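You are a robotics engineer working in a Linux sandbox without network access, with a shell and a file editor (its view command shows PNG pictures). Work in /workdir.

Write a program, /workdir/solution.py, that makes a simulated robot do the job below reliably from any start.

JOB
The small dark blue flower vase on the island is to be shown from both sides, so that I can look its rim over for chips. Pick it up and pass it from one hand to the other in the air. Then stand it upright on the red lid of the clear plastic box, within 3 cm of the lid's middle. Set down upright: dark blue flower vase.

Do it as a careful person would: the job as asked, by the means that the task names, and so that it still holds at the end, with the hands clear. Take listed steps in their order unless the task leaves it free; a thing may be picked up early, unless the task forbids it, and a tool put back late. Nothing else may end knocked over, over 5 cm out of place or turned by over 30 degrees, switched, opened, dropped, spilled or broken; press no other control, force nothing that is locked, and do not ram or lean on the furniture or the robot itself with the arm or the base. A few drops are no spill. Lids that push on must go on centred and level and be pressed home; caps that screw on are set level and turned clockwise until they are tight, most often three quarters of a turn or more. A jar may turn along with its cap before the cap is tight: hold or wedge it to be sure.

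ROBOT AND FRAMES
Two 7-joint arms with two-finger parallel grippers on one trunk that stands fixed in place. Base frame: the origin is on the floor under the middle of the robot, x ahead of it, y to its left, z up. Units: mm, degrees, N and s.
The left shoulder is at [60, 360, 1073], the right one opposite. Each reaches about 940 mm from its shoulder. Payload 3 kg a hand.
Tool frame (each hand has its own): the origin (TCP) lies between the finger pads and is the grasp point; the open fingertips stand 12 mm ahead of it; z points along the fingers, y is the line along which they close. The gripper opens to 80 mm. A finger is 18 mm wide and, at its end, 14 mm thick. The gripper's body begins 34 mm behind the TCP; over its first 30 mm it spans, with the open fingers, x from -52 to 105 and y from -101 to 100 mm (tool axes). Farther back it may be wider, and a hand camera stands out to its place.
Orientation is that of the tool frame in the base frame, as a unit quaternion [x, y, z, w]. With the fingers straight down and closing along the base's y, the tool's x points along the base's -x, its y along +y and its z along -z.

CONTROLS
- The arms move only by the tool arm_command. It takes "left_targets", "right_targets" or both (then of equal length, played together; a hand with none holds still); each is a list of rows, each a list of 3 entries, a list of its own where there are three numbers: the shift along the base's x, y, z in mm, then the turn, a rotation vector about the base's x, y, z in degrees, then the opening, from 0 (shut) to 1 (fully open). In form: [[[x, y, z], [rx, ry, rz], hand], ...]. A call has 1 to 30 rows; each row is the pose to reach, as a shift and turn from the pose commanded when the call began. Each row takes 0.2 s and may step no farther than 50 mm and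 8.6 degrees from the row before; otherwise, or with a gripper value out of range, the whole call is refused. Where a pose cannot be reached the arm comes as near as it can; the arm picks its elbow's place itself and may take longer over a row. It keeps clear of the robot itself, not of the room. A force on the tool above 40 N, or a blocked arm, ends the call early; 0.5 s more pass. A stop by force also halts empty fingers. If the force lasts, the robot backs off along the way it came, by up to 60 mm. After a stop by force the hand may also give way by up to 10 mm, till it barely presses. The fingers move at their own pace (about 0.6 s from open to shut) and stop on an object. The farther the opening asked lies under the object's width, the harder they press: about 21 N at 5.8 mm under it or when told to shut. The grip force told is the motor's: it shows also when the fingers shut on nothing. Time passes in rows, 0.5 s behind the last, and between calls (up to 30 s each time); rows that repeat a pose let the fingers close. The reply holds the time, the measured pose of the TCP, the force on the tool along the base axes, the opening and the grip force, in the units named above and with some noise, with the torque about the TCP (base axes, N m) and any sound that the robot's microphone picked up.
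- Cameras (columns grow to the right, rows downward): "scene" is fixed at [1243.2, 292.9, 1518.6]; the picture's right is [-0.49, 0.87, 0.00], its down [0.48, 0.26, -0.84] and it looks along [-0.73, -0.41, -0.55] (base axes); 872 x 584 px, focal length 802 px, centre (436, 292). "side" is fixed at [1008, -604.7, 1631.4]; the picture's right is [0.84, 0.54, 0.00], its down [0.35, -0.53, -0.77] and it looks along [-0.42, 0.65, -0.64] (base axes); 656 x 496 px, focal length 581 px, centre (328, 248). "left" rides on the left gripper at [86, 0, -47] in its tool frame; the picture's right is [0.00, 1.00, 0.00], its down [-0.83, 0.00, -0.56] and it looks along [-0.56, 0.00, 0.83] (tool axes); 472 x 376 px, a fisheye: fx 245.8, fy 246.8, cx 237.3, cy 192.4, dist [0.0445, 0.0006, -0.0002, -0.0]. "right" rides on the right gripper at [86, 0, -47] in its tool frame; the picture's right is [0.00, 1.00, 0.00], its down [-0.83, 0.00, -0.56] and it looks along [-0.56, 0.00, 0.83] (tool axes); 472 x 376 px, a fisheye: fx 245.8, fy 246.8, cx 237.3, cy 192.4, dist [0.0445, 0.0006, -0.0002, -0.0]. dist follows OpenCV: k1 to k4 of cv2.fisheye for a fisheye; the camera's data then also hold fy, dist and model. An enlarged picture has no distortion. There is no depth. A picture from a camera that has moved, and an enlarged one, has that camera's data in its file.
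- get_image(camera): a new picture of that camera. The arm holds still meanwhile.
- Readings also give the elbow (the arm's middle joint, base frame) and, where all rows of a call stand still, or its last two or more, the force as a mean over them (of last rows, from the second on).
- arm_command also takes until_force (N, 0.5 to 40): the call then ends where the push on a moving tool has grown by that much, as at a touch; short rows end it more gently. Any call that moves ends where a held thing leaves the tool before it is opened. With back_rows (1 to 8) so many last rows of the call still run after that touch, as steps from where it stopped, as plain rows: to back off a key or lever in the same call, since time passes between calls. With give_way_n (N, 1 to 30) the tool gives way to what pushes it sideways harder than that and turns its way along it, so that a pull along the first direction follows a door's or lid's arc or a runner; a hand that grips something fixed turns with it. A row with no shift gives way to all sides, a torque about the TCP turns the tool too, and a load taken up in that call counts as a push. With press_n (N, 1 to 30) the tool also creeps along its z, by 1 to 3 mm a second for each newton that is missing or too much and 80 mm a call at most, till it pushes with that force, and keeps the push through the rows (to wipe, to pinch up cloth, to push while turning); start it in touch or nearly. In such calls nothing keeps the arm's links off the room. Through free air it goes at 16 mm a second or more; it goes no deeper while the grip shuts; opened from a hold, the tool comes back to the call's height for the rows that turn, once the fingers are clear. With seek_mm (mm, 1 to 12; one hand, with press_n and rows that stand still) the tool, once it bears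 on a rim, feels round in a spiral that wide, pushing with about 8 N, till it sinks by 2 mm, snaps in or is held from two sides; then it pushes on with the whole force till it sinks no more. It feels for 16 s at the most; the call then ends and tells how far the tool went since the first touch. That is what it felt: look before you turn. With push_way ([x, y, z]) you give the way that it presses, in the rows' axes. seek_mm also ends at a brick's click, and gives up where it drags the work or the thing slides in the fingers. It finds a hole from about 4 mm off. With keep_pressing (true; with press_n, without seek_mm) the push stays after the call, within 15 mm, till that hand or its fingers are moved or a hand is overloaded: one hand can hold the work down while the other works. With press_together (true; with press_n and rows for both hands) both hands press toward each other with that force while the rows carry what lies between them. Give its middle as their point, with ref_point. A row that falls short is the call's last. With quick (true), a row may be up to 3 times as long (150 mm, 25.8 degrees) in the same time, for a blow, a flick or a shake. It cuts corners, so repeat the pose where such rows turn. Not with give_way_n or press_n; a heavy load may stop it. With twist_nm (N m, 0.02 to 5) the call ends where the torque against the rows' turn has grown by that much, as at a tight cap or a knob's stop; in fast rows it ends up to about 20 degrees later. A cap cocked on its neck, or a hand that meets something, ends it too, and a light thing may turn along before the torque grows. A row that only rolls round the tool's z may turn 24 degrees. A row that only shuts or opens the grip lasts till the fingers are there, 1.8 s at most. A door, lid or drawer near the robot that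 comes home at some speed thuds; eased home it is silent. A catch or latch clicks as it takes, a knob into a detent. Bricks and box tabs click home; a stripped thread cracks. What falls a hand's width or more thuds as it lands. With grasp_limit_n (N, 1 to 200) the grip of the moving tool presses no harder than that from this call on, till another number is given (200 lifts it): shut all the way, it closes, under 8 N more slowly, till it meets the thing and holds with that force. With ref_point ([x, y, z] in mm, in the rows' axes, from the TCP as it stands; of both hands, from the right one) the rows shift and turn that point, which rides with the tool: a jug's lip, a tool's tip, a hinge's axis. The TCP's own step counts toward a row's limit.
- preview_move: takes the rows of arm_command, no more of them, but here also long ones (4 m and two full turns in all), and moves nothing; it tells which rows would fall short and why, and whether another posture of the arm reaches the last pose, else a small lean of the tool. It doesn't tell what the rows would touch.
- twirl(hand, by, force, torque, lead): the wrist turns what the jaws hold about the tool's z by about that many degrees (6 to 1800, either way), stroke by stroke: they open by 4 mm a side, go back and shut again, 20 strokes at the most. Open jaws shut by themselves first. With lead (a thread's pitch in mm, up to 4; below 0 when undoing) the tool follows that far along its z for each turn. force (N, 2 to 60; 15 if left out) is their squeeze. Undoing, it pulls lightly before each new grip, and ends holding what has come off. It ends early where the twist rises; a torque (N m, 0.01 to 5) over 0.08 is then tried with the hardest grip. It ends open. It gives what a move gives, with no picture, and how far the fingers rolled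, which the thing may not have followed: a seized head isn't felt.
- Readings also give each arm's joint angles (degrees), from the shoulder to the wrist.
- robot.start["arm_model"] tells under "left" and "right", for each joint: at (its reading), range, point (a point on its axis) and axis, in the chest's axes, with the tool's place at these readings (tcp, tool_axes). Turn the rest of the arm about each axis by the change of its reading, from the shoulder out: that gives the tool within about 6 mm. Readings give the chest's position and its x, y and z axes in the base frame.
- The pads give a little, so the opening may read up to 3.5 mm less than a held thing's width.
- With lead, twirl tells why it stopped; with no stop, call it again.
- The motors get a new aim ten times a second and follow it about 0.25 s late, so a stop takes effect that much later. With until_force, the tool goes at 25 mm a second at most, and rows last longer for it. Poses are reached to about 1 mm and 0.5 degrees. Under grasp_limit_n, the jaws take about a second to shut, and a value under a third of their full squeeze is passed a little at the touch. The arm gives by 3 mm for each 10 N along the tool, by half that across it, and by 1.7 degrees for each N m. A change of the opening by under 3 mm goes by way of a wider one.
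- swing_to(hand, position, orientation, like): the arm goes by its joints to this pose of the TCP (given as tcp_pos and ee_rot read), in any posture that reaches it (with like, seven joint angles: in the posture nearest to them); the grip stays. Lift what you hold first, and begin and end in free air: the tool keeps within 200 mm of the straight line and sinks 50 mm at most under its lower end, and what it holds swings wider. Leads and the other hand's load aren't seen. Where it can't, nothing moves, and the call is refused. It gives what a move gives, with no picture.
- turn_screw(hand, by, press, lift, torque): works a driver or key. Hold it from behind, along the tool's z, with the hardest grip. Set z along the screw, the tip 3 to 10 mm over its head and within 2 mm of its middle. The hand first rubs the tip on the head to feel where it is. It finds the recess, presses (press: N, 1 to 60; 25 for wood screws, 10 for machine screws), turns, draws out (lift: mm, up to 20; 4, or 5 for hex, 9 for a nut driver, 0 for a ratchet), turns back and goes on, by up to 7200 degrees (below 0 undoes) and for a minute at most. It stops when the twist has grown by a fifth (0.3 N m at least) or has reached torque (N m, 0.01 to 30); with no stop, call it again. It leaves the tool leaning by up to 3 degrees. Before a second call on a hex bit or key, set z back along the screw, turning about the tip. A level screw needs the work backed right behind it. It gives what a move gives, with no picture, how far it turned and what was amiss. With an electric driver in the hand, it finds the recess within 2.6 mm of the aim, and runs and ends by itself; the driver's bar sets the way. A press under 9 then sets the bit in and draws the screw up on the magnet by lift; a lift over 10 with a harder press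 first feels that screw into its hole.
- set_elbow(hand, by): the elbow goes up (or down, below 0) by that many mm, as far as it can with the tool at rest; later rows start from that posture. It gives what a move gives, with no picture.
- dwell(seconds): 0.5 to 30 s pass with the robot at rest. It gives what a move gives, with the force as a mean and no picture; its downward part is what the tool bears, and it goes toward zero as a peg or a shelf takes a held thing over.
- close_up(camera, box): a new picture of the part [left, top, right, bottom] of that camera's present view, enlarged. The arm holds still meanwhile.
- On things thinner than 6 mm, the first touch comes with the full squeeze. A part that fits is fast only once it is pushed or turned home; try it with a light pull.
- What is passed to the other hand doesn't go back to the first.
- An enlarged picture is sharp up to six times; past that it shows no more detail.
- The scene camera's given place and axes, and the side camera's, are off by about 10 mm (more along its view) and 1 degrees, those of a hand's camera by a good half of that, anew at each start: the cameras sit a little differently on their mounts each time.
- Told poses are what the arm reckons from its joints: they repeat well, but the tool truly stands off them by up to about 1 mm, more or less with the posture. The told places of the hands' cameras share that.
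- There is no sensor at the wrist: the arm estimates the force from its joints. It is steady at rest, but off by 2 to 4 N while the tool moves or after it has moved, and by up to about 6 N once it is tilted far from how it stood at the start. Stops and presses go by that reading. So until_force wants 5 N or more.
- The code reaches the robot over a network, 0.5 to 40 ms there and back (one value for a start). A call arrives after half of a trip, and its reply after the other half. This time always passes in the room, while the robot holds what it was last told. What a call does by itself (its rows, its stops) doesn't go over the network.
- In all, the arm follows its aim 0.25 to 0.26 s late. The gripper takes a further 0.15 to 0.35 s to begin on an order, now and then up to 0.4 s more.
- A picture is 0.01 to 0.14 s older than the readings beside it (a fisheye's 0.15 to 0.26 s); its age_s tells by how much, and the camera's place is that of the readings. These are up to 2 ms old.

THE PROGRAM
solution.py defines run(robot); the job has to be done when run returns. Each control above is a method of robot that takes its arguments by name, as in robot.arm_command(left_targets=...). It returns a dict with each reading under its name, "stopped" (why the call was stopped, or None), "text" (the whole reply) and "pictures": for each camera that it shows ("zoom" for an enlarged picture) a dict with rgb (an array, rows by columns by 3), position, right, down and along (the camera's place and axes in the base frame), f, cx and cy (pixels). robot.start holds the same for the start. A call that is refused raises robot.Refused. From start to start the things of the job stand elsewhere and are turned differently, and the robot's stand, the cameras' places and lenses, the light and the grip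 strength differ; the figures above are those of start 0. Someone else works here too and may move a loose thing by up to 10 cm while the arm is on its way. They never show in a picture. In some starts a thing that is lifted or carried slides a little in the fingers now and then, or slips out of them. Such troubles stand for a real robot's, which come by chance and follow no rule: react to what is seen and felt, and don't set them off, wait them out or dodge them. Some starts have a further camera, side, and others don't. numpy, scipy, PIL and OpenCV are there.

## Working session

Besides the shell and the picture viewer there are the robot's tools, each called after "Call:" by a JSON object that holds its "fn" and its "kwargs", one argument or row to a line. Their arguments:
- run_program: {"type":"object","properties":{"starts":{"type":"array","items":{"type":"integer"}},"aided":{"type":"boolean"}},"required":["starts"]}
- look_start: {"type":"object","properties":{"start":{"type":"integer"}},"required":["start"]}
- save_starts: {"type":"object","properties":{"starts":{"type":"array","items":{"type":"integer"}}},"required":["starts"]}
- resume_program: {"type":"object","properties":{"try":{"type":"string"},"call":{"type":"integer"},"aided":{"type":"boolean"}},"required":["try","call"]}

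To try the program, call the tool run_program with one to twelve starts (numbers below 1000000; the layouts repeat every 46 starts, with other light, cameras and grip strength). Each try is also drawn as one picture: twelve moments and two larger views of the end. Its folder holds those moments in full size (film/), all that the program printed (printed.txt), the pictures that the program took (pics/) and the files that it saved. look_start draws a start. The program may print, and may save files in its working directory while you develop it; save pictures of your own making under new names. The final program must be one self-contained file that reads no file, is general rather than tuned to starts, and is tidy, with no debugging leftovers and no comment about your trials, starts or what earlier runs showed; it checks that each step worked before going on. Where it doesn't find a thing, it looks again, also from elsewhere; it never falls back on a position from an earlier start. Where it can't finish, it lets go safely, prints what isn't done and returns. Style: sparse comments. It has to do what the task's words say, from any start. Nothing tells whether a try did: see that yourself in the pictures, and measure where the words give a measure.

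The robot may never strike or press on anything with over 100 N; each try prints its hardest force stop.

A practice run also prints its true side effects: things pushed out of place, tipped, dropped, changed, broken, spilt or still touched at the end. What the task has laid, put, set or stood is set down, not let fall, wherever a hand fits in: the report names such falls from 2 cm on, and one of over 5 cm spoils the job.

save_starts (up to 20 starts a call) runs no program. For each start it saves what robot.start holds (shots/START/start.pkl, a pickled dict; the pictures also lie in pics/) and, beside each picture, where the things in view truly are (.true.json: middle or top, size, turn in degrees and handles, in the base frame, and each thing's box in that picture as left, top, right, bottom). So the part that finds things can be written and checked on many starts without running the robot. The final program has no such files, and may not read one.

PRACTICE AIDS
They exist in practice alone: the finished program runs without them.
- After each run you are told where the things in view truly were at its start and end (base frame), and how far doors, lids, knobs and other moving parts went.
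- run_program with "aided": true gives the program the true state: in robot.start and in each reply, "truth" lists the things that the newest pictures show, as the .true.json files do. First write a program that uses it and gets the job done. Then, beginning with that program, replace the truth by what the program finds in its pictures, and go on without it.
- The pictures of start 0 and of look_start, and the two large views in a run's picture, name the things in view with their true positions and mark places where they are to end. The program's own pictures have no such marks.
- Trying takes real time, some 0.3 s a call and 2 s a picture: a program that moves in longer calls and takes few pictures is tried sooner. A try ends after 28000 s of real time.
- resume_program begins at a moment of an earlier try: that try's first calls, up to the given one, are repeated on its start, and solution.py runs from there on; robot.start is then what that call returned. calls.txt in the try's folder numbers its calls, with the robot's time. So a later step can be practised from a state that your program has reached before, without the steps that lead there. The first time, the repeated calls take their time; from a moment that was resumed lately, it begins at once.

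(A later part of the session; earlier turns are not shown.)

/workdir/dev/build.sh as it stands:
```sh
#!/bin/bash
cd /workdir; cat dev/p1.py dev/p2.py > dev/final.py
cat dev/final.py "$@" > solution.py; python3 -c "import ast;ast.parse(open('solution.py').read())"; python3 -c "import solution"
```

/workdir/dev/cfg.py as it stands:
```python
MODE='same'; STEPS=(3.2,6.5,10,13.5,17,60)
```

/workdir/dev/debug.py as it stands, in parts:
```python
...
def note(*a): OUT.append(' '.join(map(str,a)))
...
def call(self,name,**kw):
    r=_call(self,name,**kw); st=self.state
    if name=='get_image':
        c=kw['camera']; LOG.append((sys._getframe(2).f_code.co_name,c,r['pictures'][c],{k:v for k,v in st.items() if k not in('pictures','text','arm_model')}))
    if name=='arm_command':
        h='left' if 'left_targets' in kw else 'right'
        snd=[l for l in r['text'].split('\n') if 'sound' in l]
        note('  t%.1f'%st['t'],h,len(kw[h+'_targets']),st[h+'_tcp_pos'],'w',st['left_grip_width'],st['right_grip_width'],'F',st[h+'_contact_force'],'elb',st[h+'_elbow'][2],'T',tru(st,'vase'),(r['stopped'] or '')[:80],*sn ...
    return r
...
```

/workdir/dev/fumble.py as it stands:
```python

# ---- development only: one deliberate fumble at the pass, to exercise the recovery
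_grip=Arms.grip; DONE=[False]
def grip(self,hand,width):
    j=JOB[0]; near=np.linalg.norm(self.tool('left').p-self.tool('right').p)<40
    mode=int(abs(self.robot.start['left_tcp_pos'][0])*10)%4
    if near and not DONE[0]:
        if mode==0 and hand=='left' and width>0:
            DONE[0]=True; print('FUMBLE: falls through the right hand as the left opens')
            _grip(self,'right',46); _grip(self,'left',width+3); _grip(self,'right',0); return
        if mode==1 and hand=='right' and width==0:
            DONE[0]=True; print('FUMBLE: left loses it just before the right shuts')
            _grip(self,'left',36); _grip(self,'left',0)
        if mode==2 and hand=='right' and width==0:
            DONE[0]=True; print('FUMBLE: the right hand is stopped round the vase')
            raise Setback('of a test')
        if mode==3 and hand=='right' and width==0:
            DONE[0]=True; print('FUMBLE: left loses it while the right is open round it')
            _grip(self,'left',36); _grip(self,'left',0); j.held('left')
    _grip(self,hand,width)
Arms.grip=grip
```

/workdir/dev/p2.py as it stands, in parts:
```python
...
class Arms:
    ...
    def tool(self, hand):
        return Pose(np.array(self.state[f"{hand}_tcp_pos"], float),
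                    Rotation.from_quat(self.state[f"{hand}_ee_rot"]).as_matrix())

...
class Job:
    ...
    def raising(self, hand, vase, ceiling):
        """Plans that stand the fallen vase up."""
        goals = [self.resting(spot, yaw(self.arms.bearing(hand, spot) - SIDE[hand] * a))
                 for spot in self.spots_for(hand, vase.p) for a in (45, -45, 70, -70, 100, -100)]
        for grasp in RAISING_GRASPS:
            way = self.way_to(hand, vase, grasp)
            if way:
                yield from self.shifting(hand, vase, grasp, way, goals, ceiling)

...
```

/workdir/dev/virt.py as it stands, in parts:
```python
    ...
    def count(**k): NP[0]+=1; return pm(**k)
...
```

Call:
{"fn": "run_program", "kwargs": {
  "starts": [203,215,47,48],
  "aided": true
}}

```text
start 203: the program ran to its end; ended at 496 s after 414 calls; force stops 0; side effects: none; picture: runs/056_start203/film.png
truly, at the start (base frame, mm): dark blue bud vase middle [915.0, 100.0, 972.0], turned -90.0 degrees; lid middle [875.0, -150.0, 973.0], turned -90.0 degrees
truly, at the end (base frame, mm): dark blue bud vase middle [915.0, 100.0, 972.0], turned -90.0 degrees; lid middle [875.0, -150.0, 973.0], turned -90.0 degrees; vent key middle [731.0, -552.0, 920.0], slid to -0.0 (shut 0.0, open 2.0); food box middle [875.0, -150.0, 944.0], turned -90.0 degrees; near burner grate middle [868.0, -821.0, 941.0], turned -90.0 degrees; skillet middle [833.0, -824.0, 1005.0], turned 100.0 degrees
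truly, parts that move: vent key slides from 0 (shut) to 2 (open) mm: -0 at the start, -0 to -0 on the way, -0 at the end; island spoon drawer slides from 0 (shut) to 360 (open) mm: 0 at the start, 0 to 0 on the way, 0 at the end; island utensil drawer slides from 0 (shut) to 360 (open) mm: 0 at the start, 0 to 0 on the way, 0 at the end; downdraft vent slides from 0 (shut) to 200 (open) mm: -0 at the start, -0 to -0 on the way, -0 at the end; island towel drawer slides from 0 (shut) to 360 (open) mm: -0 at the start, -0 to -0 on the way, -0 at the end
R 0 [705, -138] hd 86 P r:lay a1 dip90 [-6, 37, 6, 83, -4, 60, -131] m62 -> [-12, 11, -13, 82, 2, 87, -24] r:up a-70 dip8 [14, 37, 0, 92, -86, 82, -52] m62 -> [-11, 11, -14, 82, 2, 88, -24] wrist 182 []
R 1 [817, 295] hd 179 - l:up a45 dip8 [-26, 37, 27, 96, 98, 47, 44] m62 -> [-32, 16, 20, 75, -6, 90, -12] wrist 190 []
R 2 [715, -328] hd -76 P r:up a45 dip25 [-20, 17, 15, 117, 93, 43, -128] m57 -> [-30, 0, 8, 96, 0, 84, -23] wrist 223 []
R 3 [756, 388] hd -152 - l:up a45 dip8 [-66, 72, 79, 101, 43, 12, 60] m27 -> [-66, 39, 74, 66, -38, 100, -3] wrist 169 []
R 4 [725, -213] hd -151 P r:lay a-74 dip90 [-20, 39, 25, 83, -18, 62, -20] m60 -> [-38, 11, 18, 82, -3, 87, -21] r:up a-45 dip8 [8, 26, 1, 109, -110, 61, -42] m54 -> [-10, 11, -14, 82, 3, 87, -25] wrist 192 ['(swing)']
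R 5 [754, 401] hd 93 - l:up a-45 dip8 [36, 40, -39, 97, -93, 42, -43] m59 -> [8, 25, -41, 67, 16, 93, -30] wrist 189 []
R 6 [834, 379] hd -159 - l:up a45 dip8 [-9, 33, -2, 98, 110, 59, 46] m54 -> [-14, 21, -10, 68, 4, 92, -23] wrist 187 []
R 7 [748, 42] hd -78 - l:lay a97 dip75 [10, 45, 18, 71, 3, 68, -101] m54 -> [3, -7, 6, 104, 1, 83, 9] l:up a45 dip8 [-42, 73, 80, 103, 41, 11, 62] m26 -> [-16, -2, 22, 98, 1, 84, 5] wrist 169 ['(swing)']
R 8 [830, 379] hd 51 - l:lay a-102 dip75 [4, 54, 10, 53, -23, 79, -68] m45 -> [-12, 14, -2, 77, 1, 88, -14] l:up a-45 dip8 [41, 39, -33, 96, -96, 45, -44] m60 -> [21, 19, -44, 76, 12, 90, -21] wrist 189 []
R 9 [727, -281] hd -82 P r:up a-45 dip8 [54, 46, -56, 101, -86, 33, -41] m53 -> [26, 25, -61, 75, 22, 92, -32] wrist 193 []
Done: the vase went from hand to hand and stands on the lid.

start 215: the program ran to its end; ended at 501 s after 455 calls; force stops 0; side effects: none; picture: runs/056_start215/film.png
truly, at the start (base frame, mm): dark blue bud vase middle [810.0, 182.0, 972.0], turned -90.0 degrees; lid middle [770.0, -68.0, 973.0], turned -90.0 degrees; food box middle [770.0, -68.0, 944.0], turned -90.0 degrees; vent key middle [731.0, -502.0, 920.0], slid to -0.0 (shut 0.0, open 2.0)
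truly, at the end (base frame, mm): dark blue bud vase middle [810.0, 182.0, 972.0], turned -90.0 degrees; lid middle [770.0, -68.0, 973.0], turned -90.0 degrees; food box middle [770.0, -68.0, 944.0], turned -90.0 degrees
truly, parts that move: vent key slides from 0 (shut) to 2 (open) mm: -0 at the start, -0 to -0 on the way, -0 at the end; island utensil drawer slides from 0 (shut) to 360 (open) mm: 0 at the start, 0 to 0 on the way, 0 at the end; island towel drawer slides from 0 (shut) to 360 (open) mm: -0 at the start, -0 to -0 on the way, -0 at the end; island spoon drawer slides from 0 (shut) to 360 (open) mm: 0 at the start, 0 to 0 on the way, 0 at the end; downdraft vent slides from 0 (shut) to 200 (open) mm: -0 at the start, -0 to -0 on the way, -0 at the end
R 0 [909, 362] hd 28 - l:lay a-83 dip71 [17, 53, -22, 60, -1, 68, -54] m46 -> [3, 27, -34, 63, 14, 94, -27] l:up a71 dip8 [-4, 43, -12, 83, 92, 86, 55] m56 -> [-1, 15, -21, 77, 6, 89, -22] wrist 177 []
R 1 [778, 393] hd 110 - l:up a-45 dip8 [66, 60, -76, 109, -71, 18, -41] m39 -> [32, 23, -69, 81, 21, 91, -36] wrist 191 []
R 2 [831, 333] hd 161 - l:up a45 dip8 [15, 36, -28, 99, 119, 69, 50] m45 -> [10, 23, -40, 70, 14, 92, -27] wrist 182 []
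R 3 [894, -288] hd -102 - r:lay a35 dip71 [-6, 38, 10, 86, 8, 41, -82] m61 -> [-12, 16, -6, 75, 2, 89, -17] r:up a-45 dip8 [46, 42, -42, 97, -91, 40, -44] m58 -> [22, 23, -51, 74, 17, 91, -26] wrist 189 []
R 4 [827, -323] hd -179 P r:up a45 dip8 [4, 34, -12, 98, 113, 63, 48] m51 -> [2, 18, -24, 74, 7, 90, -21] wrist 185 []
R 5 [765, 315] hd -133 - l:lay a89 dip78 [15, 51, -28, 63, 34, 74, -15] m48 -> [10, 22, -39, 71, 14, 91, -27] l:up a45 dip8 [-4, 33, -5, 98, 110, 60, 47] m54 -> [-10, 19, -12, 71, 4, 91, -22] wrist 185 []
R 6 [781, -314] hd -29 - r:lay a-64 dip90 [21, 43, -24, 76, 18, 64, -65] m56 -> [20, 13, -44, 83, 9, 88, -23] r:up a-45 dip8 [74, 79, -84, 111, -28, 6, -70] m20 -> [44, 29, -81, 82, 28, 92, -35] wrist 156 []
R 7 [882, -325] hd -150 P r:up a45 dip8 [-29, 37, 30, 97, 98, 46, 43] m62 -> [-36, 18, 25, 74, -8, 90, -12] wrist 189 ['(swing)']
R 8 [759, -275] hd -143 - r:up a45 dip8 [-41, 33, 40, 108, 99, 45, 38] m65 -> [-53, 8, 39, 87, -5, 86, -14] wrist 195 []
R 9 [730, 406] hd 5 - l:lay a-89 dip90 [14, 39, -23, 82, 16, 62, -97] m60 -> [13, 14, -42, 82, 9, 88, -29] l:up a-45 dip8 [69, 84, -84, 116, -8, 3, -85] m15 -> [-23, 10, 0, 82, 0, 87, -23] wrist 133 ['(swing)', '(swing)']
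Done: the vase went from hand to hand and stands on the lid.

start 47: the program ran to its end; ended at 481 s after 429 calls; force stops 0; side effects: none; picture: runs/056_start47/film.png
truly, at the start (base frame, mm): dark blue bud vase middle [860.0, 16.0, 972.0], turned -90.0 degrees; lid middle [820.0, -234.0, 973.0], turned -90.0 degrees; food box middle [820.0, -234.0, 944.0], turned -90.0 degrees
truly, at the end (base frame, mm): dark blue bud vase middle [860.0, 16.0, 972.0], turned -90.0 degrees; lid middle [820.0, -234.0, 973.0], turned -90.0 degrees; food box middle [820.0, -234.0, 944.0], turned -90.0 degrees
truly, parts that move: vent key slides from 0 (shut) to 2 (open) mm: -0 at the start, -0 to -0 on the way, -0 at the end; island utensil drawer slides from 0 (shut) to 360 (open) mm: 0 at the start, 0 to 0 on the way, 0 at the end; island towel drawer slides from 0 (shut) to 360 (open) mm: -0 at the start, -0 to -0 on the way, -0 at the end; island spoon drawer slides from 0 (shut) to 360 (open) mm: 0 at the start, 0 to 0 on the way, 0 at the end
R 0 [831, 379] hd 5 - l:lay a-98 dip75 [23, 41, -24, 81, 1, 64, -81] m58 -> [18, 11, -44, 85, 8, 87, -26] l:up a-45 dip8 [75, 83, -84, 116, -11, 3, -82] m16 -> [-21, 9, 0, 85, 0, 86, -21] wrist 136 ['(swing)']
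R 1 [817, 307] hd -134 - l:up a45 dip8 [-53, 57, 66, 97, 72, 25, 46] m42 -> [-62, 28, 64, 73, -25, 94, -3] wrist 185 []
R 2 [704, 308] hd -1 - l:lay a42 dip90 [29, 42, -33, 82, 24, 63, 79] m40 -> [14, 8, -35, 88, 5, 86, -21] l:up a-46 dip8 [76, 80, -84, 114, -25, 5, -71] m19 -> [-18, 6, 1, 88, 0, 86, -18] wrist 154 ['(swing)', '(swing)']
R 3 [861, 229] hd -175 - l:up a45 dip8 [-35, 44, 45, 95, 88, 39, 44] m55 -> [-45, 16, 41, 78, -11, 89, -4] wrist 188 []
R 4 [773, 220] hd -30 - l:lay a-7 dip90 [-20, 60, 51, 59, -44, 77, -96] m39 -> [-50, 18, 46, 78, -12, 89, -5] l:up a45 dip8 [-58, 86, 83, 103, 0, 7, 91] m13 -> [-68, 46, 92, 75, -47, 102, 13] wrist 123 []
R 5 [801, 343] hd -28 - l:lay a-1 dip90 [6, 48, -8, 64, 7, 68, -120] m51 -> [5, 21, -32, 71, 11, 91, -25] l:up a46 dip8 [-21, 34, 16, 97, 102, 52, 45] m62 -> [-25, 19, 7, 71, -2, 90, -18] wrist 188 ['(swing)']
R 6 [712, 253] hd -107 - l:up a45 dip8 [-58, 83, 83, 106, 11, 6, 83] m16 -> [-72, 43, 94, 80, -44, 100, 14] wrist 137 []
R 7 [803, 264] hd 147 - l:up a45 dip8 [4, 32, -8, 100, 112, 61, 46] m52 -> [0, 11, -14, 82, 2, 88, -14] wrist 186 ['(swing)']
R 8 [796, 266] hd -154 - l:up a45 dip8 [-28, 36, 31, 100, 98, 47, 42] m63 -> [-33, 11, 24, 83, -4, 87, -10] wrist 190 []
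R 9 [760, 246] hd 142 - l:up a45 dip8 [-36, 41, 44, 99, 92, 40, 41] m58 -> [-47, 12, 41, 84, -8, 87, -6] wrist 190 []
Done: the vase went from hand to hand and stands on the lid.

start 48: the program ran to its end; ended at 474 s after 516 calls; force stops 0; side effects: none; picture: runs/056_start48/film.png
truly, at the start (base frame, mm): dark blue bud vase middle [860.0, -10.0, 972.0], turned -90.0 degrees; lid middle [820.0, -260.0, 973.0], turned -90.0 degrees; food box middle [820.0, -260.0, 944.0], turned -90.0 degrees
truly, at the end (base frame, mm): dark blue bud vase middle [860.0, -10.0, 972.0], turned -90.0 degrees; lid middle [820.0, -260.0, 973.0], turned -90.0 degrees
truly, parts that move: vent key slides from 0 (shut) to 2 (open) mm: -0 at the start, -0 to -0 on the way, -0 at the end; island utensil drawer slides from 0 (shut) to 360 (open) mm: 0 at the start, 0 to 0 on the way, 0 at the end; island towel drawer slides from 0 (shut) to 360 (open) mm: -0 at the start, -0 to -0 on the way, -0 at the end; island spoon drawer slides from 0 (shut) to 360 (open) mm: 0 at the start, 0 to 0 on the way, 0 at the end
R 0 [924, 317] hd -36 - l:lay a88 dip71 [-15, 51, 23, 64, 1, 68, -130] m48 -> [-18, 16, 2, 74, -1, 90, -16] l:up a45 dip8 [-53, 56, 65, 97, 72, 25, 46] m43 -> [-62, 28, 63, 73, -24, 94, -3] wrist 187 []
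R 1 [867, 340] hd -117 - l:up a45 dip8 [-62, 86, 83, 100, 1, 8, 91] m13 -> [-62, 48, 85, 61, -50, 106, 3] wrist 125 ['(swing)']
R 2 [930, 251] hd -96 - l:lay a47 dip66 [-12, 41, 20, 84, 8, 42, 31] m58 -> [-25, 14, 16, 78, -4, 88, -10] l:up a45 dip8 [-55, 72, 78, 100, 45, 13, 60] m27 -> [-67, 34, 79, 76, -33, 96, 6] wrist 169 ['(swing)']
R 3 [837, 413] hd 113 - l:up a-45 dip8 [57, 66, -74, 99, -58, 17, -52] m34 -> [18, 32, -62, 66, 28, 96, -35] wrist 179 ['(swing)']
R 4 [877, 344] hd -21 - l:lay a75 dip71 [9, 51, -20, 63, 38, 69, -133] m48 -> [15, 30, -51, 64, 23, 96, -30] l:up a45 dip8 [-1, 36, -8, 94, 111, 60, 49] m53 -> [-5, 23, -19, 65, 8, 93, -23] wrist 184 []
R 5 [797, 276] hd 36 - l:lay a47 dip90 [16, 50, -16, 62, 14, 70, -53] m49 -> [12, 16, -32, 76, 9, 90, -19] l:up a-45 dip8 [67, 66, -74, 99, -57, 17, -53] m33 -> [36, 28, -68, 75, 26, 93, -29] wrist 178 []
R 6 [737, 352] hd -167 - l:lay a129 dip90 [12, 49, -19, 64, 15, 70, 6] m50 -> [0, 22, -27, 69, 10, 92, -26] l:up a45 dip8 [-19, 34, 12, 98, 105, 54, 45] m59 -> [-23, 20, 3, 68, -1, 92, -20] wrist 188 ['(swing)']
R 7 [915, 403] hd 171 - l:up a46 dip8 [-36, 37, 29, 97, 97, 47, 44] m62 -> [-37, 22, 21, 67, -7, 92, -18] wrist 189 []
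R 8 [779, 109] hd -157 - l:up a45 dip8 [-48, 83, 83, 104, 10, 7, 84] m16 -> [-9, 4, 8, 91, -1, 85, 0] wrist 136 ['(swing)']
R 9 [886, 403] hd -179 - l:up a45 dip8 [-31, 35, 22, 97, 101, 50, 44] m63 -> [-31, 22, 14, 67, -5, 92, -19] wrist 188 []
Done: the vase went from hand to hand and stands on the lid.
```

```bash
cd /workdir; sed -i 's/for a in (45, -45, 70, -70, 100, -100)\]/for a in (75, -75, 55, -55, 100, -100)]/' dev/p2.py; dev/build.sh dev/debug.py dev/mime.py
```

```text
(no output)
```

Call:
{"fn": "run_program", "kwargs": {
  "starts": [203,215,47,48],
  "aided": true
}}

```text
start 203: the program ran to its end; ended at 484 s after 406 calls; force stops 0; side effects: none; picture: runs/057_start203/film.png
truly, at the start (base frame, mm): dark blue bud vase middle [915.0, 100.0, 972.0], turned -90.0 degrees; lid middle [875.0, -150.0, 973.0], turned -90.0 degrees
truly, at the end (base frame, mm): dark blue bud vase middle [915.0, 100.0, 972.0], turned -90.0 degrees; lid middle [875.0, -150.0, 973.0], turned -90.0 degrees; vent key middle [731.0, -552.0, 920.0], slid to -0.0 (shut 0.0, open 2.0); food box middle [875.0, -150.0, 944.0], turned -90.0 degrees
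truly, parts that move: vent key slides from 0 (shut) to 2 (open) mm: -0 at the start, -0 to -0 on the way, -0 at the end; island spoon drawer slides from 0 (shut) to 360 (open) mm: 0 at the start, 0 to 0 on the way, 0 at the end; island utensil drawer slides from 0 (shut) to 360 (open) mm: 0 at the start, 0 to 0 on the way, 0 at the end; downdraft vent slides from 0 (shut) to 200 (open) mm: -0 at the start, -0 to -0 on the way, -0 at the end; island towel drawer slides from 0 (shut) to 360 (open) mm: -0 at the start, -0 to -0 on the way, -0 at the end
R 0 [705, -138] hd 86 P r:lay a18 dip90 [0, 36, -2, 84, 1, 60, -89] m63 -> [-9, 11, -16, 82, 3, 87, -25] r:up a55 dip8 [-37, 40, 34, 96, 84, 54, 48] m59 -> [-44, 17, 30, 75, -8, 90, -15] wrist 182 []
R 1 [817, 295] hd 179 - l:up a75 dip8 [-24, 51, 21, 73, 69, 77, 60] m48 -> [-27, 16, 15, 75, -4, 90, -13] wrist 168 []
R 2 [715, -328] hd -76 P r:up a-75 dip8 [15, 37, 1, 92, -83, 86, -51] m62 -> [-11, 8, -14, 86, 2, 86, -25] wrist 182 []
R 3 [756, 388] hd -152 - l:up a-75 dip8 [5, 50, 12, 72, -91, 91, -58] m49 -> [-29, 21, 10, 67, -4, 92, -20] wrist 172 []
R 4 [725, -213] hd -151 P r:lay a-164 dip90 [-5, 37, 5, 83, -3, 60, -28] m62 -> [-18, 10, -5, 83, 1, 87, -24] r:up a-75 dip8 [28, 41, -18, 88, -74, 79, -54] m58 -> [3, 12, -30, 82, 6, 87, -27] wrist 177 []
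R 5 [754, 401] hd 93 - l:up a-75 dip8 [22, 50, -16, 72, -73, 80, -60] m48 -> [-6, 22, -21, 68, 7, 91, -25] wrist 168 []
R 6 [834, 379] hd -159 - l:up a-75 dip8 [25, 50, -17, 73, -72, 79, -60] m49 -> [-4, 22, -24, 67, 8, 92, -26] wrist 170 []
R 7 [748, 42] hd -78 - l:lay a97 dip75 [16, 44, 8, 71, 10, 68, -104] m55 -> [14, -7, -4, 104, 0, 83, 10] l:up a55 dip8 [-31, 52, 57, 95, 66, 40, 53] m47 -> [-57, -3, 62, 98, 3, 84, 4] wrist 179 []
R 8 [830, 379] hd 51 - l:lay a-103 dip75 [-9, 60, 40, 51, -48, 86, -61] m38 -> [-45, 18, 39, 77, -11, 90, -7] l:up a-55 dip8 [10, 38, 10, 91, -103, 71, -51] m61 -> [-13, 14, -1, 77, 0, 89, -14] wrist 179 []
R 9 [727, -281] hd -82 P r:up a-76 dip8 [64, 54, -60, 98, -44, 59, -62] m45 -> [51, 12, -80, 92, 12, 86, -30] wrist 169 []
Done: the vase went from hand to hand and stands on the lid.

start 215: the program ran to its end; ended at 484 s after 454 calls; force stops 0; side effects: none; picture: runs/057_start215/film.png
truly, at the start (base frame, mm): dark blue bud vase middle [810.0, 182.0, 972.0], turned -90.0 degrees; lid middle [770.0, -68.0, 973.0], turned -90.0 degrees; food box middle [770.0, -68.0, 944.0], turned -90.0 degrees; vent key middle [731.0, -502.0, 920.0], slid to -0.0 (shut 0.0, open 2.0)
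truly, at the end (base frame, mm): dark blue bud vase middle [810.0, 182.0, 972.0], turned -90.0 degrees; lid middle [770.0, -68.0, 973.0], turned -90.0 degrees; food box middle [770.0, -68.0, 944.0], turned -90.0 degrees
truly, parts that move: vent key slides from 0 (shut) to 2 (open) mm: -0 at the start, -0 to -0 on the way, -0 at the end; island utensil drawer slides from 0 (shut) to 360 (open) mm: 0 at the start, 0 to 0 on the way, 0 at the end; island towel drawer slides from 0 (shut) to 360 (open) mm: -0 at the start, -0 to -0 on the way, -0 at the end; island spoon drawer slides from 0 (shut) to 360 (open) mm: 0 at the start, 0 to 0 on the way, 0 at the end; downdraft vent slides from 0 (shut) to 200 (open) mm: -0 at the start, -0 to -0 on the way, -0 at the end
R 0 [909, 362] hd 28 - l:lay a-84 dip71 [17, 54, -23, 59, -1, 69, -54] m45 -> [3, 27, -34, 62, 15, 94, -27] l:up a75 dip8 [-6, 46, -10, 78, 89, 90, 56] m53 -> [2, 15, -24, 77, 6, 89, -22] wrist 174 []
R 1 [778, 393] hd 110 - l:up a-55 dip8 [53, 65, -69, 94, -45, 31, -63] m34 -> [19, 33, -63, 66, 29, 97, -36] wrist 165 []
R 2 [831, 333] hd 161 - l:up a75 dip8 [-14, 49, 1, 73, 83, 86, 58] m50 -> [-11, 19, -11, 70, 4, 91, -21] wrist 172 ['(swing)']
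R 3 [894, -288] hd -102 - r:lay a32 dip71 [-4, 38, 10, 86, 7, 41, -80] m61 -> [-10, 15, -6, 76, 2, 89, -16] r:up a-76 dip8 [40, 54, -32, 72, -61, 74, -63] m45 -> [16, 19, -39, 75, 12, 90, -22] wrist 166 []
R 4 [827, -323] hd -179 P r:up a75 dip8 [-9, 50, -4, 72, 85, 88, 59] m49 -> [-2, 17, -19, 74, 6, 90, -20] wrist 170 []
R 5 [765, 315] hd -133 - l:lay a88 dip78 [-3, 48, 3, 64, 10, 68, -5] m51 -> [-16, 19, -4, 71, 2, 91, -20] l:up a75 dip8 [-28, 51, 22, 73, 68, 78, 60] m48 -> [-31, 20, 15, 70, -5, 92, -17] wrist 169 []
R 6 [781, -314] hd -29 - r:lay a-64 dip90 [19, 42, -21, 77, 15, 64, -64] m57 -> [15, 12, -37, 83, 7, 87, -22] r:up a75 dip8 [0, 44, -17, 82, 92, 93, 55] m55 -> [6, 11, -27, 84, 5, 87, -20] wrist 177 []
R 7 [882, -325] hd -150 P r:up a75 dip8 [-9, 50, -2, 71, 84, 87, 59] m49 -> [-4, 16, -14, 76, 4, 89, -18] wrist 171 []
R 8 [759, -275] hd -143 - r:up a76 dip8 [-11, 44, 0, 82, 82, 86, 55] m56 -> [-9, 9, -8, 84, 1, 87, -17] wrist 176 []
R 9 [730, 406] hd 5 - l:lay a-44 dip90 [-13, 37, 12, 83, -9, 60, -84] m62 -> [-22, 11, -2, 82, 1, 87, -24] l:up a-55 dip8 [33, 44, -38, 91, -79, 50, -52] m54 -> [7, 25, -40, 67, 16, 94, -30] wrist 179 []
Done: the vase went from hand to hand and stands on the lid.

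start 47: the program ran to its end; ended at 462 s after 402 calls; force stops 0; side effects: none; picture: runs/057_start47/film.png
truly, at the start (base frame, mm): dark blue bud vase middle [860.0, 16.0, 972.0], turned -90.0 degrees; lid middle [820.0, -234.0, 973.0], turned -90.0 degrees; food box middle [820.0, -234.0, 944.0], turned -90.0 degrees
truly, at the end (base frame, mm): dark blue bud vase middle [860.0, 16.0, 972.0], turned -90.0 degrees; lid middle [820.0, -234.0, 973.0], turned -90.0 degrees; food box middle [820.0, -234.0, 944.0], turned -90.0 degrees
truly, parts that move: vent key slides from 0 (shut) to 2 (open) mm: -0 at the start, -0 to -0 on the way, -0 at the end; island utensil drawer slides from 0 (shut) to 360 (open) mm: 0 at the start, 0 to 0 on the way, 0 at the end; island spoon drawer slides from 0 (shut) to 360 (open) mm: 0 at the start, 0 to 0 on the way, 0 at the end
R 0 [861, 229] hd -175 - l:up a75 dip8 [-16, 52, 16, 70, 72, 80, 61] m47 -> [-18, 13, 8, 79, -2, 88, -10] wrist 169 []
R 1 [773, 220] hd -30 - l:lay a-154 dip90 [-8, 53, 27, 60, -23, 72, -103] m46 -> [-21, 14, 11, 78, -2, 88, -11] l:up a55 dip8 [-52, 66, 70, 94, 43, 31, 65] m33 -> [-66, 32, 76, 76, -31, 95, 5] wrist 164 []
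R 2 [801, 343] hd -28 - l:lay a-179 dip90 [7, 48, -9, 63, 7, 69, -120] m50 -> [4, 21, -30, 71, 10, 92, -25] l:up a-75 dip8 [30, 51, -22, 73, -68, 77, -60] m48 -> [2, 20, -29, 71, 9, 91, -24] wrist 171 ['(swing)']
R 3 [712, 253] hd -107 - l:up a75 dip8 [-30, 53, 36, 76, 59, 71, 62] m46 -> [-41, 11, 34, 84, -6, 87, -7] wrist 167 []
R 4 [803, 264] hd 147 - l:up a-75 dip8 [18, 47, 8, 76, -87, 89, -57] m52 -> [-12, 10, 0, 82, 0, 88, -13] wrist 174 []
R 5 [796, 266] hd -154 - l:up a-75 dip8 [20, 47, 5, 76, -86, 88, -57] m52 -> [-7, 10, -6, 83, 1, 87, -13] wrist 173 []
R 6 [760, 246] hd 142 - l:up a75 dip8 [-15, 48, 12, 76, 76, 81, 58] m51 -> [-16, 9, 5, 84, -1, 86, -11] wrist 172 []
R 7 [912, 274] hd -121 - l:lay a-26 dip71 [10, 38, -2, 86, -12, 39, 74] m45 -> [-11, 13, -2, 78, 0, 88, -12] l:up a55 dip8 [-44, 53, 54, 91, 65, 41, 55] m46 -> [-55, 21, 55, 77, -16, 90, -3] wrist 176 []
R 8 [724, 237] hd -18 - l:lay a44 dip90 [11, 46, -2, 67, 2, 67, -99] m53 -> [6, 9, -17, 85, 3, 86, -12] l:up a75 dip8 [-23, 51, 26, 75, 66, 75, 60] m48 -> [-28, 10, 21, 84, -4, 87, -8] wrist 169 ['(swing)']
R 9 [760, 227] hd -150 - l:up a75 dip8 [-45, 70, 66, 78, 27, 59, 74] m29 -> [-72, 30, 83, 83, -30, 93, 9] wrist 149 []
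Done: the vase went from hand to hand and stands on the lid.

start 48: the program ran to its end; ended at 459 s after 512 calls; force stops 0; side effects: none; picture: runs/057_start48/film.png
truly, at the start (base frame, mm): dark blue bud vase middle [860.0, -10.0, 972.0], turned -90.0 degrees; lid middle [820.0, -260.0, 973.0], turned -90.0 degrees; food box middle [820.0, -260.0, 944.0], turned -90.0 degrees
truly, at the end (base frame, mm): dark blue bud vase middle [860.0, -10.0, 972.0], turned -90.0 degrees; lid middle [820.0, -260.0, 973.0], turned -90.0 degrees
truly, parts that move: vent key slides from 0 (shut) to 2 (open) mm: -0 at the start, -0 to -0 on the way, -0 at the end; island utensil drawer slides from 0 (shut) to 360 (open) mm: 0 at the start, 0 to 0 on the way, 0 at the end; island towel drawer slides from 0 (shut) to 360 (open) mm: -0 at the start, -0 to -0 on the way, -0 at the end; island spoon drawer slides from 0 (shut) to 360 (open) mm: 0 at the start, 0 to 0 on the way, 0 at the end
R 0 [924, 317] hd -36 - l:lay a87 dip71 [-15, 51, 23, 64, 1, 68, -130] m48 -> [-18, 16, 2, 74, -1, 90, -16] l:up a75 dip8 [-39, 58, 44, 74, 51, 68, 65] m41 -> [-51, 22, 45, 73, -15, 92, -8] wrist 162 []
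R 1 [867, 340] hd -117 - l:up a75 dip8 [-51, 77, 71, 71, 17, 59, 80] m22 -> [-62, 43, 78, 62, -43, 103, 1] wrist 141 []
R 2 [930, 251] hd -96 - l:lay a47 dip66 [-11, 41, 19, 84, 9, 42, 31] m58 -> [-26, 14, 16, 78, -4, 89, -10] l:up a75 dip8 [-41, 65, 56, 73, 37, 63, 70] m34 -> [-60, 25, 65, 76, -23, 93, 1] wrist 154 ['(swing)']
R 3 [837, 413] hd 113 - l:up a-75 dip8 [43, 61, -51, 75, -44, 65, -68] m38 -> [15, 29, -54, 66, 23, 95, -33] wrist 160 ['(swing)']
R 4 [877, 344] hd -21 - l:lay a75 dip71 [4, 49, -12, 64, 30, 67, -130] m50 -> [8, 27, -39, 64, 16, 94, -27] l:up a75 dip8 [-18, 52, 6, 67, 79, 84, 61] m46 -> [-14, 23, -6, 65, 2, 93, -20] wrist 168 []
R 5 [797, 276] hd 36 - l:lay a156 dip90 [9, 49, -5, 62, 4, 70, -49] m50 -> [0, 15, -17, 76, 4, 89, -16] l:up a75 dip8 [-11, 50, 2, 71, 81, 85, 60] m49 -> [-7, 15, -8, 76, 2, 89, -15] wrist 172 []
R 6 [737, 352] hd -167 - l:lay a-51 dip90 [2, 48, -3, 64, 2, 68, 12] m51 -> [-15, 20, -7, 68, 2, 92, -22] l:up a-75 dip8 [22, 50, -10, 73, -76, 82, -59] m49 -> [-7, 21, -18, 69, 6, 92, -24] wrist 169 []
R 7 [915, 403] hd 171 - l:up a-75 dip8 [28, 52, -26, 73, -65, 75, -61] m47 -> [1, 23, -30, 67, 11, 93, -27] wrist 168 []
R 8 [779, 109] hd -157 - l:up a75 dip8 [-15, 52, 26, 73, 66, 76, 61] m47 -> [-20, 4, 20, 90, -2, 86, 0] wrist 167 []
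R 9 [886, 403] hd -179 - l:up a-75 dip8 [14, 49, -3, 72, -81, 85, -59] m50 -> [-15, 21, -8, 67, 3, 92, -22] wrist 171 []
Done: the vase went from hand to hand and stands on the lid.
```

```bash
cd /workdir; diff dev/p2_v5.py dev/p2.py; dev/build.sh dev/debug.py dev/fumble.py; ls runs | tail -5
```

```text
115a116,129
>     def drawn_in(self, hand, tool):
>         while self.stretch(hand, tool) > ARM_LENGTH - 15:
>             tool = tool.moved(unit(self.shoulder[hand] - tool.p) * [5, 5, 0])
>         return tool
> 
>     def at_ease(self, hand, tool):
>         """Whether, with the elbow up, the wrist keeps off its stops and its dead point."""
>         wrist, shoulder = (tool * WRIST).p, self.shoulder[hand]
>         rise = np.arctan2(wrist[2] - shoulder[2], span(wrist, shoulder))
>         dip = np.degrees(np.arccos(min(self.stretch(hand, tool) / ARM_LENGTH, 1)) - rise) + 8
>         forearm = aim(self.bearing(hand, wrist), dip)
>         roll, bend, twist = Rotation.from_matrix(forearm.T @ tool.R).as_euler("ZYZ", degrees=True)
>         return abs(roll) > 30 and bend > 25 and abs((SIDE[hand] * twist - 45) % 360 - 180) > 24
> 
117c131,133
<         if max(self.stretch(hand, tool) for tool in waypoints) > ARM_LENGTH:
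---
>         now = self.tool(hand)
>         if (max(self.stretch(hand, tool) for tool in waypoints) > ARM_LENGTH
>                 or not all(self.at_ease(hand, tool) for tool in path(now, swept(now, waypoints), 400, 10))):
119c135
<         poses = path(self.tool(hand), swept(self.tool(hand), waypoints), 400, 60)
---
>         poses = path(now, swept(now, waypoints), 400, 60)
135a152,159
>     def unwind(self, hand, goal):
>         """Swing the arm back to its first posture if it is far from that."""
>         first = self.robot.start[f"{hand}_joint angles"]
>         if abs(np.subtract(self.state[f"{hand}_joint angles"], first)).max() > 90:
>             with suppress(self.robot.Refused):
>                 self.call("swing_to", hand=hand, position=goal.p.tolist(), like=first,
>                           orientation=Rotation.from_matrix(goal.R).as_quat().tolist())
> 
258c282,283
<         for hand in sorted(HANDS, key=lambda h: SIDE[h] * (self.arms.tool(h).p[1] - middle[1])):
---
>         arms = self.arms
>         for hand in sorted(HANDS, key=lambda h: SIDE[h] * (arms.tool(h).p[1] - middle[1])):
261a287
>             goal = arms.drawn_in(hand, Pose(np.array(place), LOOKING_DOWN))
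263c289
<                 self.arms.travel(hand, Pose(np.array(place), LOOKING_DOWN), slack=80)
---
>                 arms.move(hand, *arms.way(hand, [goal]) or [arms.tool(hand)], slack=80)
265a292,293
>             if arms.tool(hand).p[2] > self.counter.height + 230:
>                 arms.unwind(hand, goal)
336c364
<     def route(self, hand, vase, grasp, goal, ceiling, before=()):
---
>     def route(self, hand, vase, grasp, goal, ceiling, before=(), after=()):
359,360c387,388
<         checked = route[::-1][::len(route) // 10 + 1][::-1]
<         return route if arms.reaches(hand, [*before, *[pose * grasp for pose in checked]]) else None
---
>         checked = [pose * grasp for pose in route[::-1][::len(route) // 10 + 1][::-1]]
>         return route if arms.reaches(hand, [*before, *checked, *after]) else None
376a405,409
>     def retreat(self, hand, tool):
>         back = backed(tool, 70)
>         high = back.moved(max(self.counter.height + 260 - back.p[2], 0) * UP)
>         return [backed(tool, 55, 10), self.arms.drawn_in(hand, high)]
> 
427c460,461
<                 route = self.route(hand, vase * grasp * hold.inverse(), hold, goal, ceiling, way)
---
>                 after = [goal * hold, *self.retreat(hand, goal * hold)]
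>                 route = self.route(hand, vase * grasp * hold.inverse(), hold, goal, ceiling, way, after)
441c475
<                  for spot in self.spots_for(hand, vase.p) for a in (45, 70, 100, 20, -45, -80)]
---
>                  for spot in self.spots_for(hand, vase.p) for a in (75, -75, 55, -55, 100, -100)]
588,591c622,624
<             rise = self.counter.height + 250 - tool.p[2]
<             if rise > 0:
<                 out = backed(tool, 55, 10)
<                 arms.command(hand, path(tool, [out], 15) + path(out, [backed(tool, 70, rise)], 35))
---
>             if tool.p[2] < self.counter.height + 250:
>                 out, high = self.retreat(hand, tool)
>                 arms.command(hand, path(tool, [out], 15) + path(out, [high], 35))
056_start48
057_start203
057_start215
057_start47
057_start48
```

Call:
{"fn": "run_program", "kwargs": {
  "starts": [203,215,201,206,209,212,218,221],
  "aided": true
}}

```text
start 203: the program ran to its end; ended at 159 s after 128 calls; force stops 0; side effects: none; picture: runs/058_start203/film.png
truly, at the start (base frame, mm): dark blue bud vase middle [915.0, 100.0, 972.0], turned -90.0 degrees; lid middle [875.0, -150.0, 973.0], turned -90.0 degrees
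truly, at the end (base frame, mm): dark blue bud vase middle [875.0, -152.0, 1036.0], turned -157.0 degrees; lid middle [875.0, -150.0, 973.0], turned -90.0 degrees; vent key middle [731.0, -552.0, 920.0], slid to -0.0 (shut 0.0, open 2.0); food box middle [875.0, -150.0, 944.0], turned -90.0 degrees
truly, parts that move: island utensil drawer slides from 0 (shut) to 360 (open) mm: 0 at the start, 0 to 0 on the way, 0 at the end; island spoon drawer slides from 0 (shut) to 360 (open) mm: 0 at the start, 0 to 0 on the way, 0 at the end; vent key slides from 0 (shut) to 2 (open) mm: -0 at the start, -0 to -0 on the way, -0 at the end
FUMBLE: left loses it just before the right shuts
Looking again, as the vase isn't in the left hand.
Done: the vase went from hand to hand and stands on the lid.

start 215: the program ran to its end; ended at 156 s after 128 calls; force stops 0; side effects: none; picture: runs/058_start215/film.png
truly, at the start (base frame, mm): dark blue bud vase middle [810.0, 182.0, 972.0], turned -90.0 degrees; lid middle [770.0, -68.0, 973.0], turned -90.0 degrees; food box middle [770.0, -68.0, 944.0], turned -90.0 degrees; vent key middle [731.0, -502.0, 920.0], slid to -0.0 (shut 0.0, open 2.0)
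truly, at the end (base frame, mm): dark blue bud vase middle [770.0, -68.0, 1036.0], turned -161.0 degrees; lid middle [770.0, -68.0, 973.0], turned -90.0 degrees; vent key middle [731.0, -502.0, 920.0], slid to -0.0 (shut 0.0, open 2.0); food box middle [770.0, -68.0, 944.0], turned -90.0 degrees
truly, parts that move: vent key slides from 0 (shut) to 2 (open) mm: -0 at the start, -0 to -0 on the way, -0 at the end; island utensil drawer slides from 0 (shut) to 360 (open) mm: 0 at the start, 0 to 0 on the way, 0 at the end; island spoon drawer slides from 0 (shut) to 360 (open) mm: 0 at the start, 0 to 0 on the way, 0 at the end
FUMBLE: falls through the right hand as the left opens
Looking again, as the vase isn't in the right hand.
Done: the vase went from hand to hand and stands on the lid.

start 201: the program ran to its end; ended at 270 s after 227 calls; force stops 0; side effects: none; picture: runs/058_start201/film.png
truly, at the start (base frame, mm): dark blue bud vase middle [717.0, 50.0, 972.0], turned -90.0 degrees; lid middle [677.0, -200.0, 973.0], turned -90.0 degrees; food box middle [677.0, -200.0, 944.0], turned -90.0 degrees
truly, at the end (base frame, mm): dark blue bud vase middle [674.0, -197.0, 1036.0], turned -149.0 degrees; lid middle [677.0, -200.0, 973.0], turned -90.0 degrees; vent key middle [681.0, -602.0, 920.0], slid to -0.0 (shut 0.0, open 2.0); food box middle [677.0, -200.0, 944.0], turned -90.0 degrees
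truly, parts that move: vent key slides from 0 (shut) to 2 (open) mm: -0 at the start, -0 to -0 on the way, -0 at the end; island utensil drawer slides from 0 (shut) to 360 (open) mm: 0 at the start, 0 to 0 on the way, 0 at the end; island spoon drawer slides from 0 (shut) to 360 (open) mm: 0 at the start, 0 to 0 on the way, 0 at the end
Looking again, as the vase has slid to its rim.
FUMBLE: left loses it just before the right shuts
Looking again, as the vase isn't in the left hand.
Looking again, as the vase has slid to its rim.
Done: the vase went from hand to hand and stands on the lid.

start 206: the program ran to its end; ended at 149 s after 124 calls; force stops 0; side effects: none; picture: runs/058_start206/film.png
truly, at the start (base frame, mm): dark blue bud vase middle [760.0, 118.0, 972.0], turned -90.0 degrees; lid middle [720.0, -132.0, 973.0], turned -90.0 degrees; food box middle [720.0, -132.0, 944.0], turned -90.0 degrees
truly, at the end (base frame, mm): dark blue bud vase middle [722.0, -126.0, 1036.0], turned -149.0 degrees; lid middle [720.0, -132.0, 973.0], turned -90.0 degrees; food box middle [720.0, -132.0, 944.0], turned -90.0 degrees; vent key middle [681.0, -602.0, 920.0], slid to -0.0 (shut 0.0, open 2.0)
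truly, parts that move: vent key slides from 0 (shut) to 2 (open) mm: -0 at the start, -0 to -0 on the way, -0 at the end; island utensil drawer slides from 0 (shut) to 360 (open) mm: 0 at the start, 0 to 0 on the way, 0 at the end
FUMBLE: left loses it while the right is open round it
Looking again, as the vase isn't in the left hand.
Done: the vase went from hand to hand and stands on the lid.

start 209: the program ran to its end; ended at 175 s after 150 calls; force stops 0; side effects: none; picture: runs/058_start209/film.png
truly, at the start (base frame, mm): dark blue bud vase middle [760.0, 248.0, 972.0], turned -90.0 degrees; lid middle [720.0, -2.0, 973.0], turned -90.0 degrees; food box middle [720.0, -2.0, 944.0], turned -90.0 degrees
truly, at the end (base frame, mm): dark blue bud vase middle [718.0, 4.0, 1036.0], turned -178.0 degrees; lid middle [720.0, -2.0, 973.0], turned -90.0 degrees; food box middle [720.0, -2.0, 944.0], turned -90.0 degrees
truly, parts that move: island utensil drawer slides from 0 (shut) to 360 (open) mm: 0 at the start, 0 to 0 on the way, 0 at the end
FUMBLE: falls through the right hand as the left opens
Looking again, as the vase isn't in the right hand.
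Done: the vase went from hand to hand and stands on the lid.

start 212: the program ran to its end; ended at 155 s after 124 calls; force stops 0; side effects: none; picture: runs/058_start212/film.png
truly, at the start (base frame, mm): dark blue bud vase middle [750.0, 150.0, 972.0], turned -90.0 degrees; lid middle [710.0, -100.0, 973.0], turned -90.0 degrees; food box middle [710.0, -100.0, 944.0], turned -90.0 degrees
truly, at the end (base frame, mm): dark blue bud vase middle [708.0, -94.0, 1036.0], turned -162.0 degrees; lid middle [710.0, -100.0, 973.0], turned -90.0 degrees; vent key middle [731.0, -502.0, 920.0], slid to -0.0 (shut 0.0, open 2.0); food box middle [710.0, -100.0, 944.0], turned -90.0 degrees
truly, parts that move: island utensil drawer slides from 0 (shut) to 360 (open) mm: 0 at the start, 0 to 0 on the way, 0 at the end; island spoon drawer slides from 0 (shut) to 360 (open) mm: 0 at the start, 0 to 0 on the way, 0 at the end; vent key slides from 0 (shut) to 2 (open) mm: -0 at the start, -0 to -0 on the way, -0 at the end
FUMBLE: left loses it while the right is open round it
Looking again, as the vase isn't in the left hand.
Done: the vase went from hand to hand and stands on the lid.

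start 218: the program ran to its end; ended at 157 s after 128 calls; force stops 0; side effects: none; picture: runs/058_start218/film.png
truly, at the start (base frame, mm): dark blue bud vase middle [760.0, 242.0, 972.0], turned -90.0 degrees; lid middle [720.0, -8.0, 973.0], turned -90.0 degrees
truly, at the end (base frame, mm): dark blue bud vase middle [725.0, -4.0, 1036.0], turned -175.0 degrees; lid middle [720.0, -8.0, 973.0], turned -90.0 degrees; food box middle [720.0, -8.0, 944.0], turned -90.0 degrees
truly, parts that move: island utensil drawer slides from 0 (shut) to 360 (open) mm: 0 at the start, 0 to 0 on the way, 0 at the end
FUMBLE: falls through the right hand as the left opens
Looking again, as the vase isn't in the right hand.
Done: the vase went from hand to hand and stands on the lid.

start 221: the program ran to its end; ended at 228 s after 205 calls; force stops 0; side effects: none; picture: runs/058_start221/film.png
truly, at the start (base frame, mm): dark blue bud vase middle [860.0, 174.0, 972.0], turned -90.0 degrees; lid middle [820.0, -76.0, 973.0], turned -90.0 degrees; food box middle [820.0, -76.0, 944.0], turned -90.0 degrees
truly, at the end (base frame, mm): dark blue bud vase middle [819.0, -69.0, 1036.0], turned -178.0 degrees; lid middle [820.0, -76.0, 973.0], turned -90.0 degrees; food box middle [820.0, -76.0, 944.0], turned -90.0 degrees; vent key middle [781.0, -552.0, 920.0], slid to -0.0 (shut 0.0, open 2.0)
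truly, parts that move: vent key slides from 0 (shut) to 2 (open) mm: -0 at the start, -0 to -0 on the way, -0 at the end; island utensil drawer slides from 0 (shut) to 360 (open) mm: 0 at the start, 0 to 0 on the way, 0 at the end
FUMBLE: left loses it while the right is open round it
Looking again, as the vase isn't in the left hand.
Looking again, as the vase has slid to its rim.
Done: the vase went from hand to hand and stands on the lid.
```

```bash
cd /workdir; grep -c "tilt 100" runs/058_*/out.txt; python3 - <<'E'
p='dev/p2.py'; s=open(p).read()
def rep(a,b):
    global s
    assert s.count(a)==1,(s.count(a),a)
    s=s.replace(a,b)
rep('''        """Swing the arm back to its first posture if it is far from that."""
        first = self.robot.start[f"{hand}_joint angles"]
        if abs(np.subtract(self.state[f"{hand}_joint angles"], first)).max() > 90:
''','''        """An arm that has wound itself up or isn't at the goal swings there in its first posture."""
        first = self.robot.start[f"{hand}_joint angles"]
        wound = abs(np.subtract(self.state[f"{hand}_joint angles"], first)).max() > 90
        if wound or np.linalg.norm(self.tool(hand).p - goal.p) > 80:
''')
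open(p,'w').write(s)
p='dev/debug.py'; s=open(p).read()
s=s.replace("    if name=='arm_command':\n","    if name=='swing_to': note('  SWING',kw['hand'],st[kw['hand']+'_joint angles'],r['stopped'])\n    if name=='arm_command':\n")
open(p,'w').write(s)
E
echo "SEED=5; P_RIGHT=0.4; TILT=30" > dev/cfg.py; dev/build.sh dev/debug.py dev/cfg.py dev/drop.py
```

```text
runs/058_start201/out.txt:0
runs/058_start203/out.txt:0
runs/058_start206/out.txt:0
runs/058_start209/out.txt:0
runs/058_start212/out.txt:0
runs/058_start215/out.txt:0
runs/058_start218/out.txt:0
runs/058_start221/out.txt:0
```

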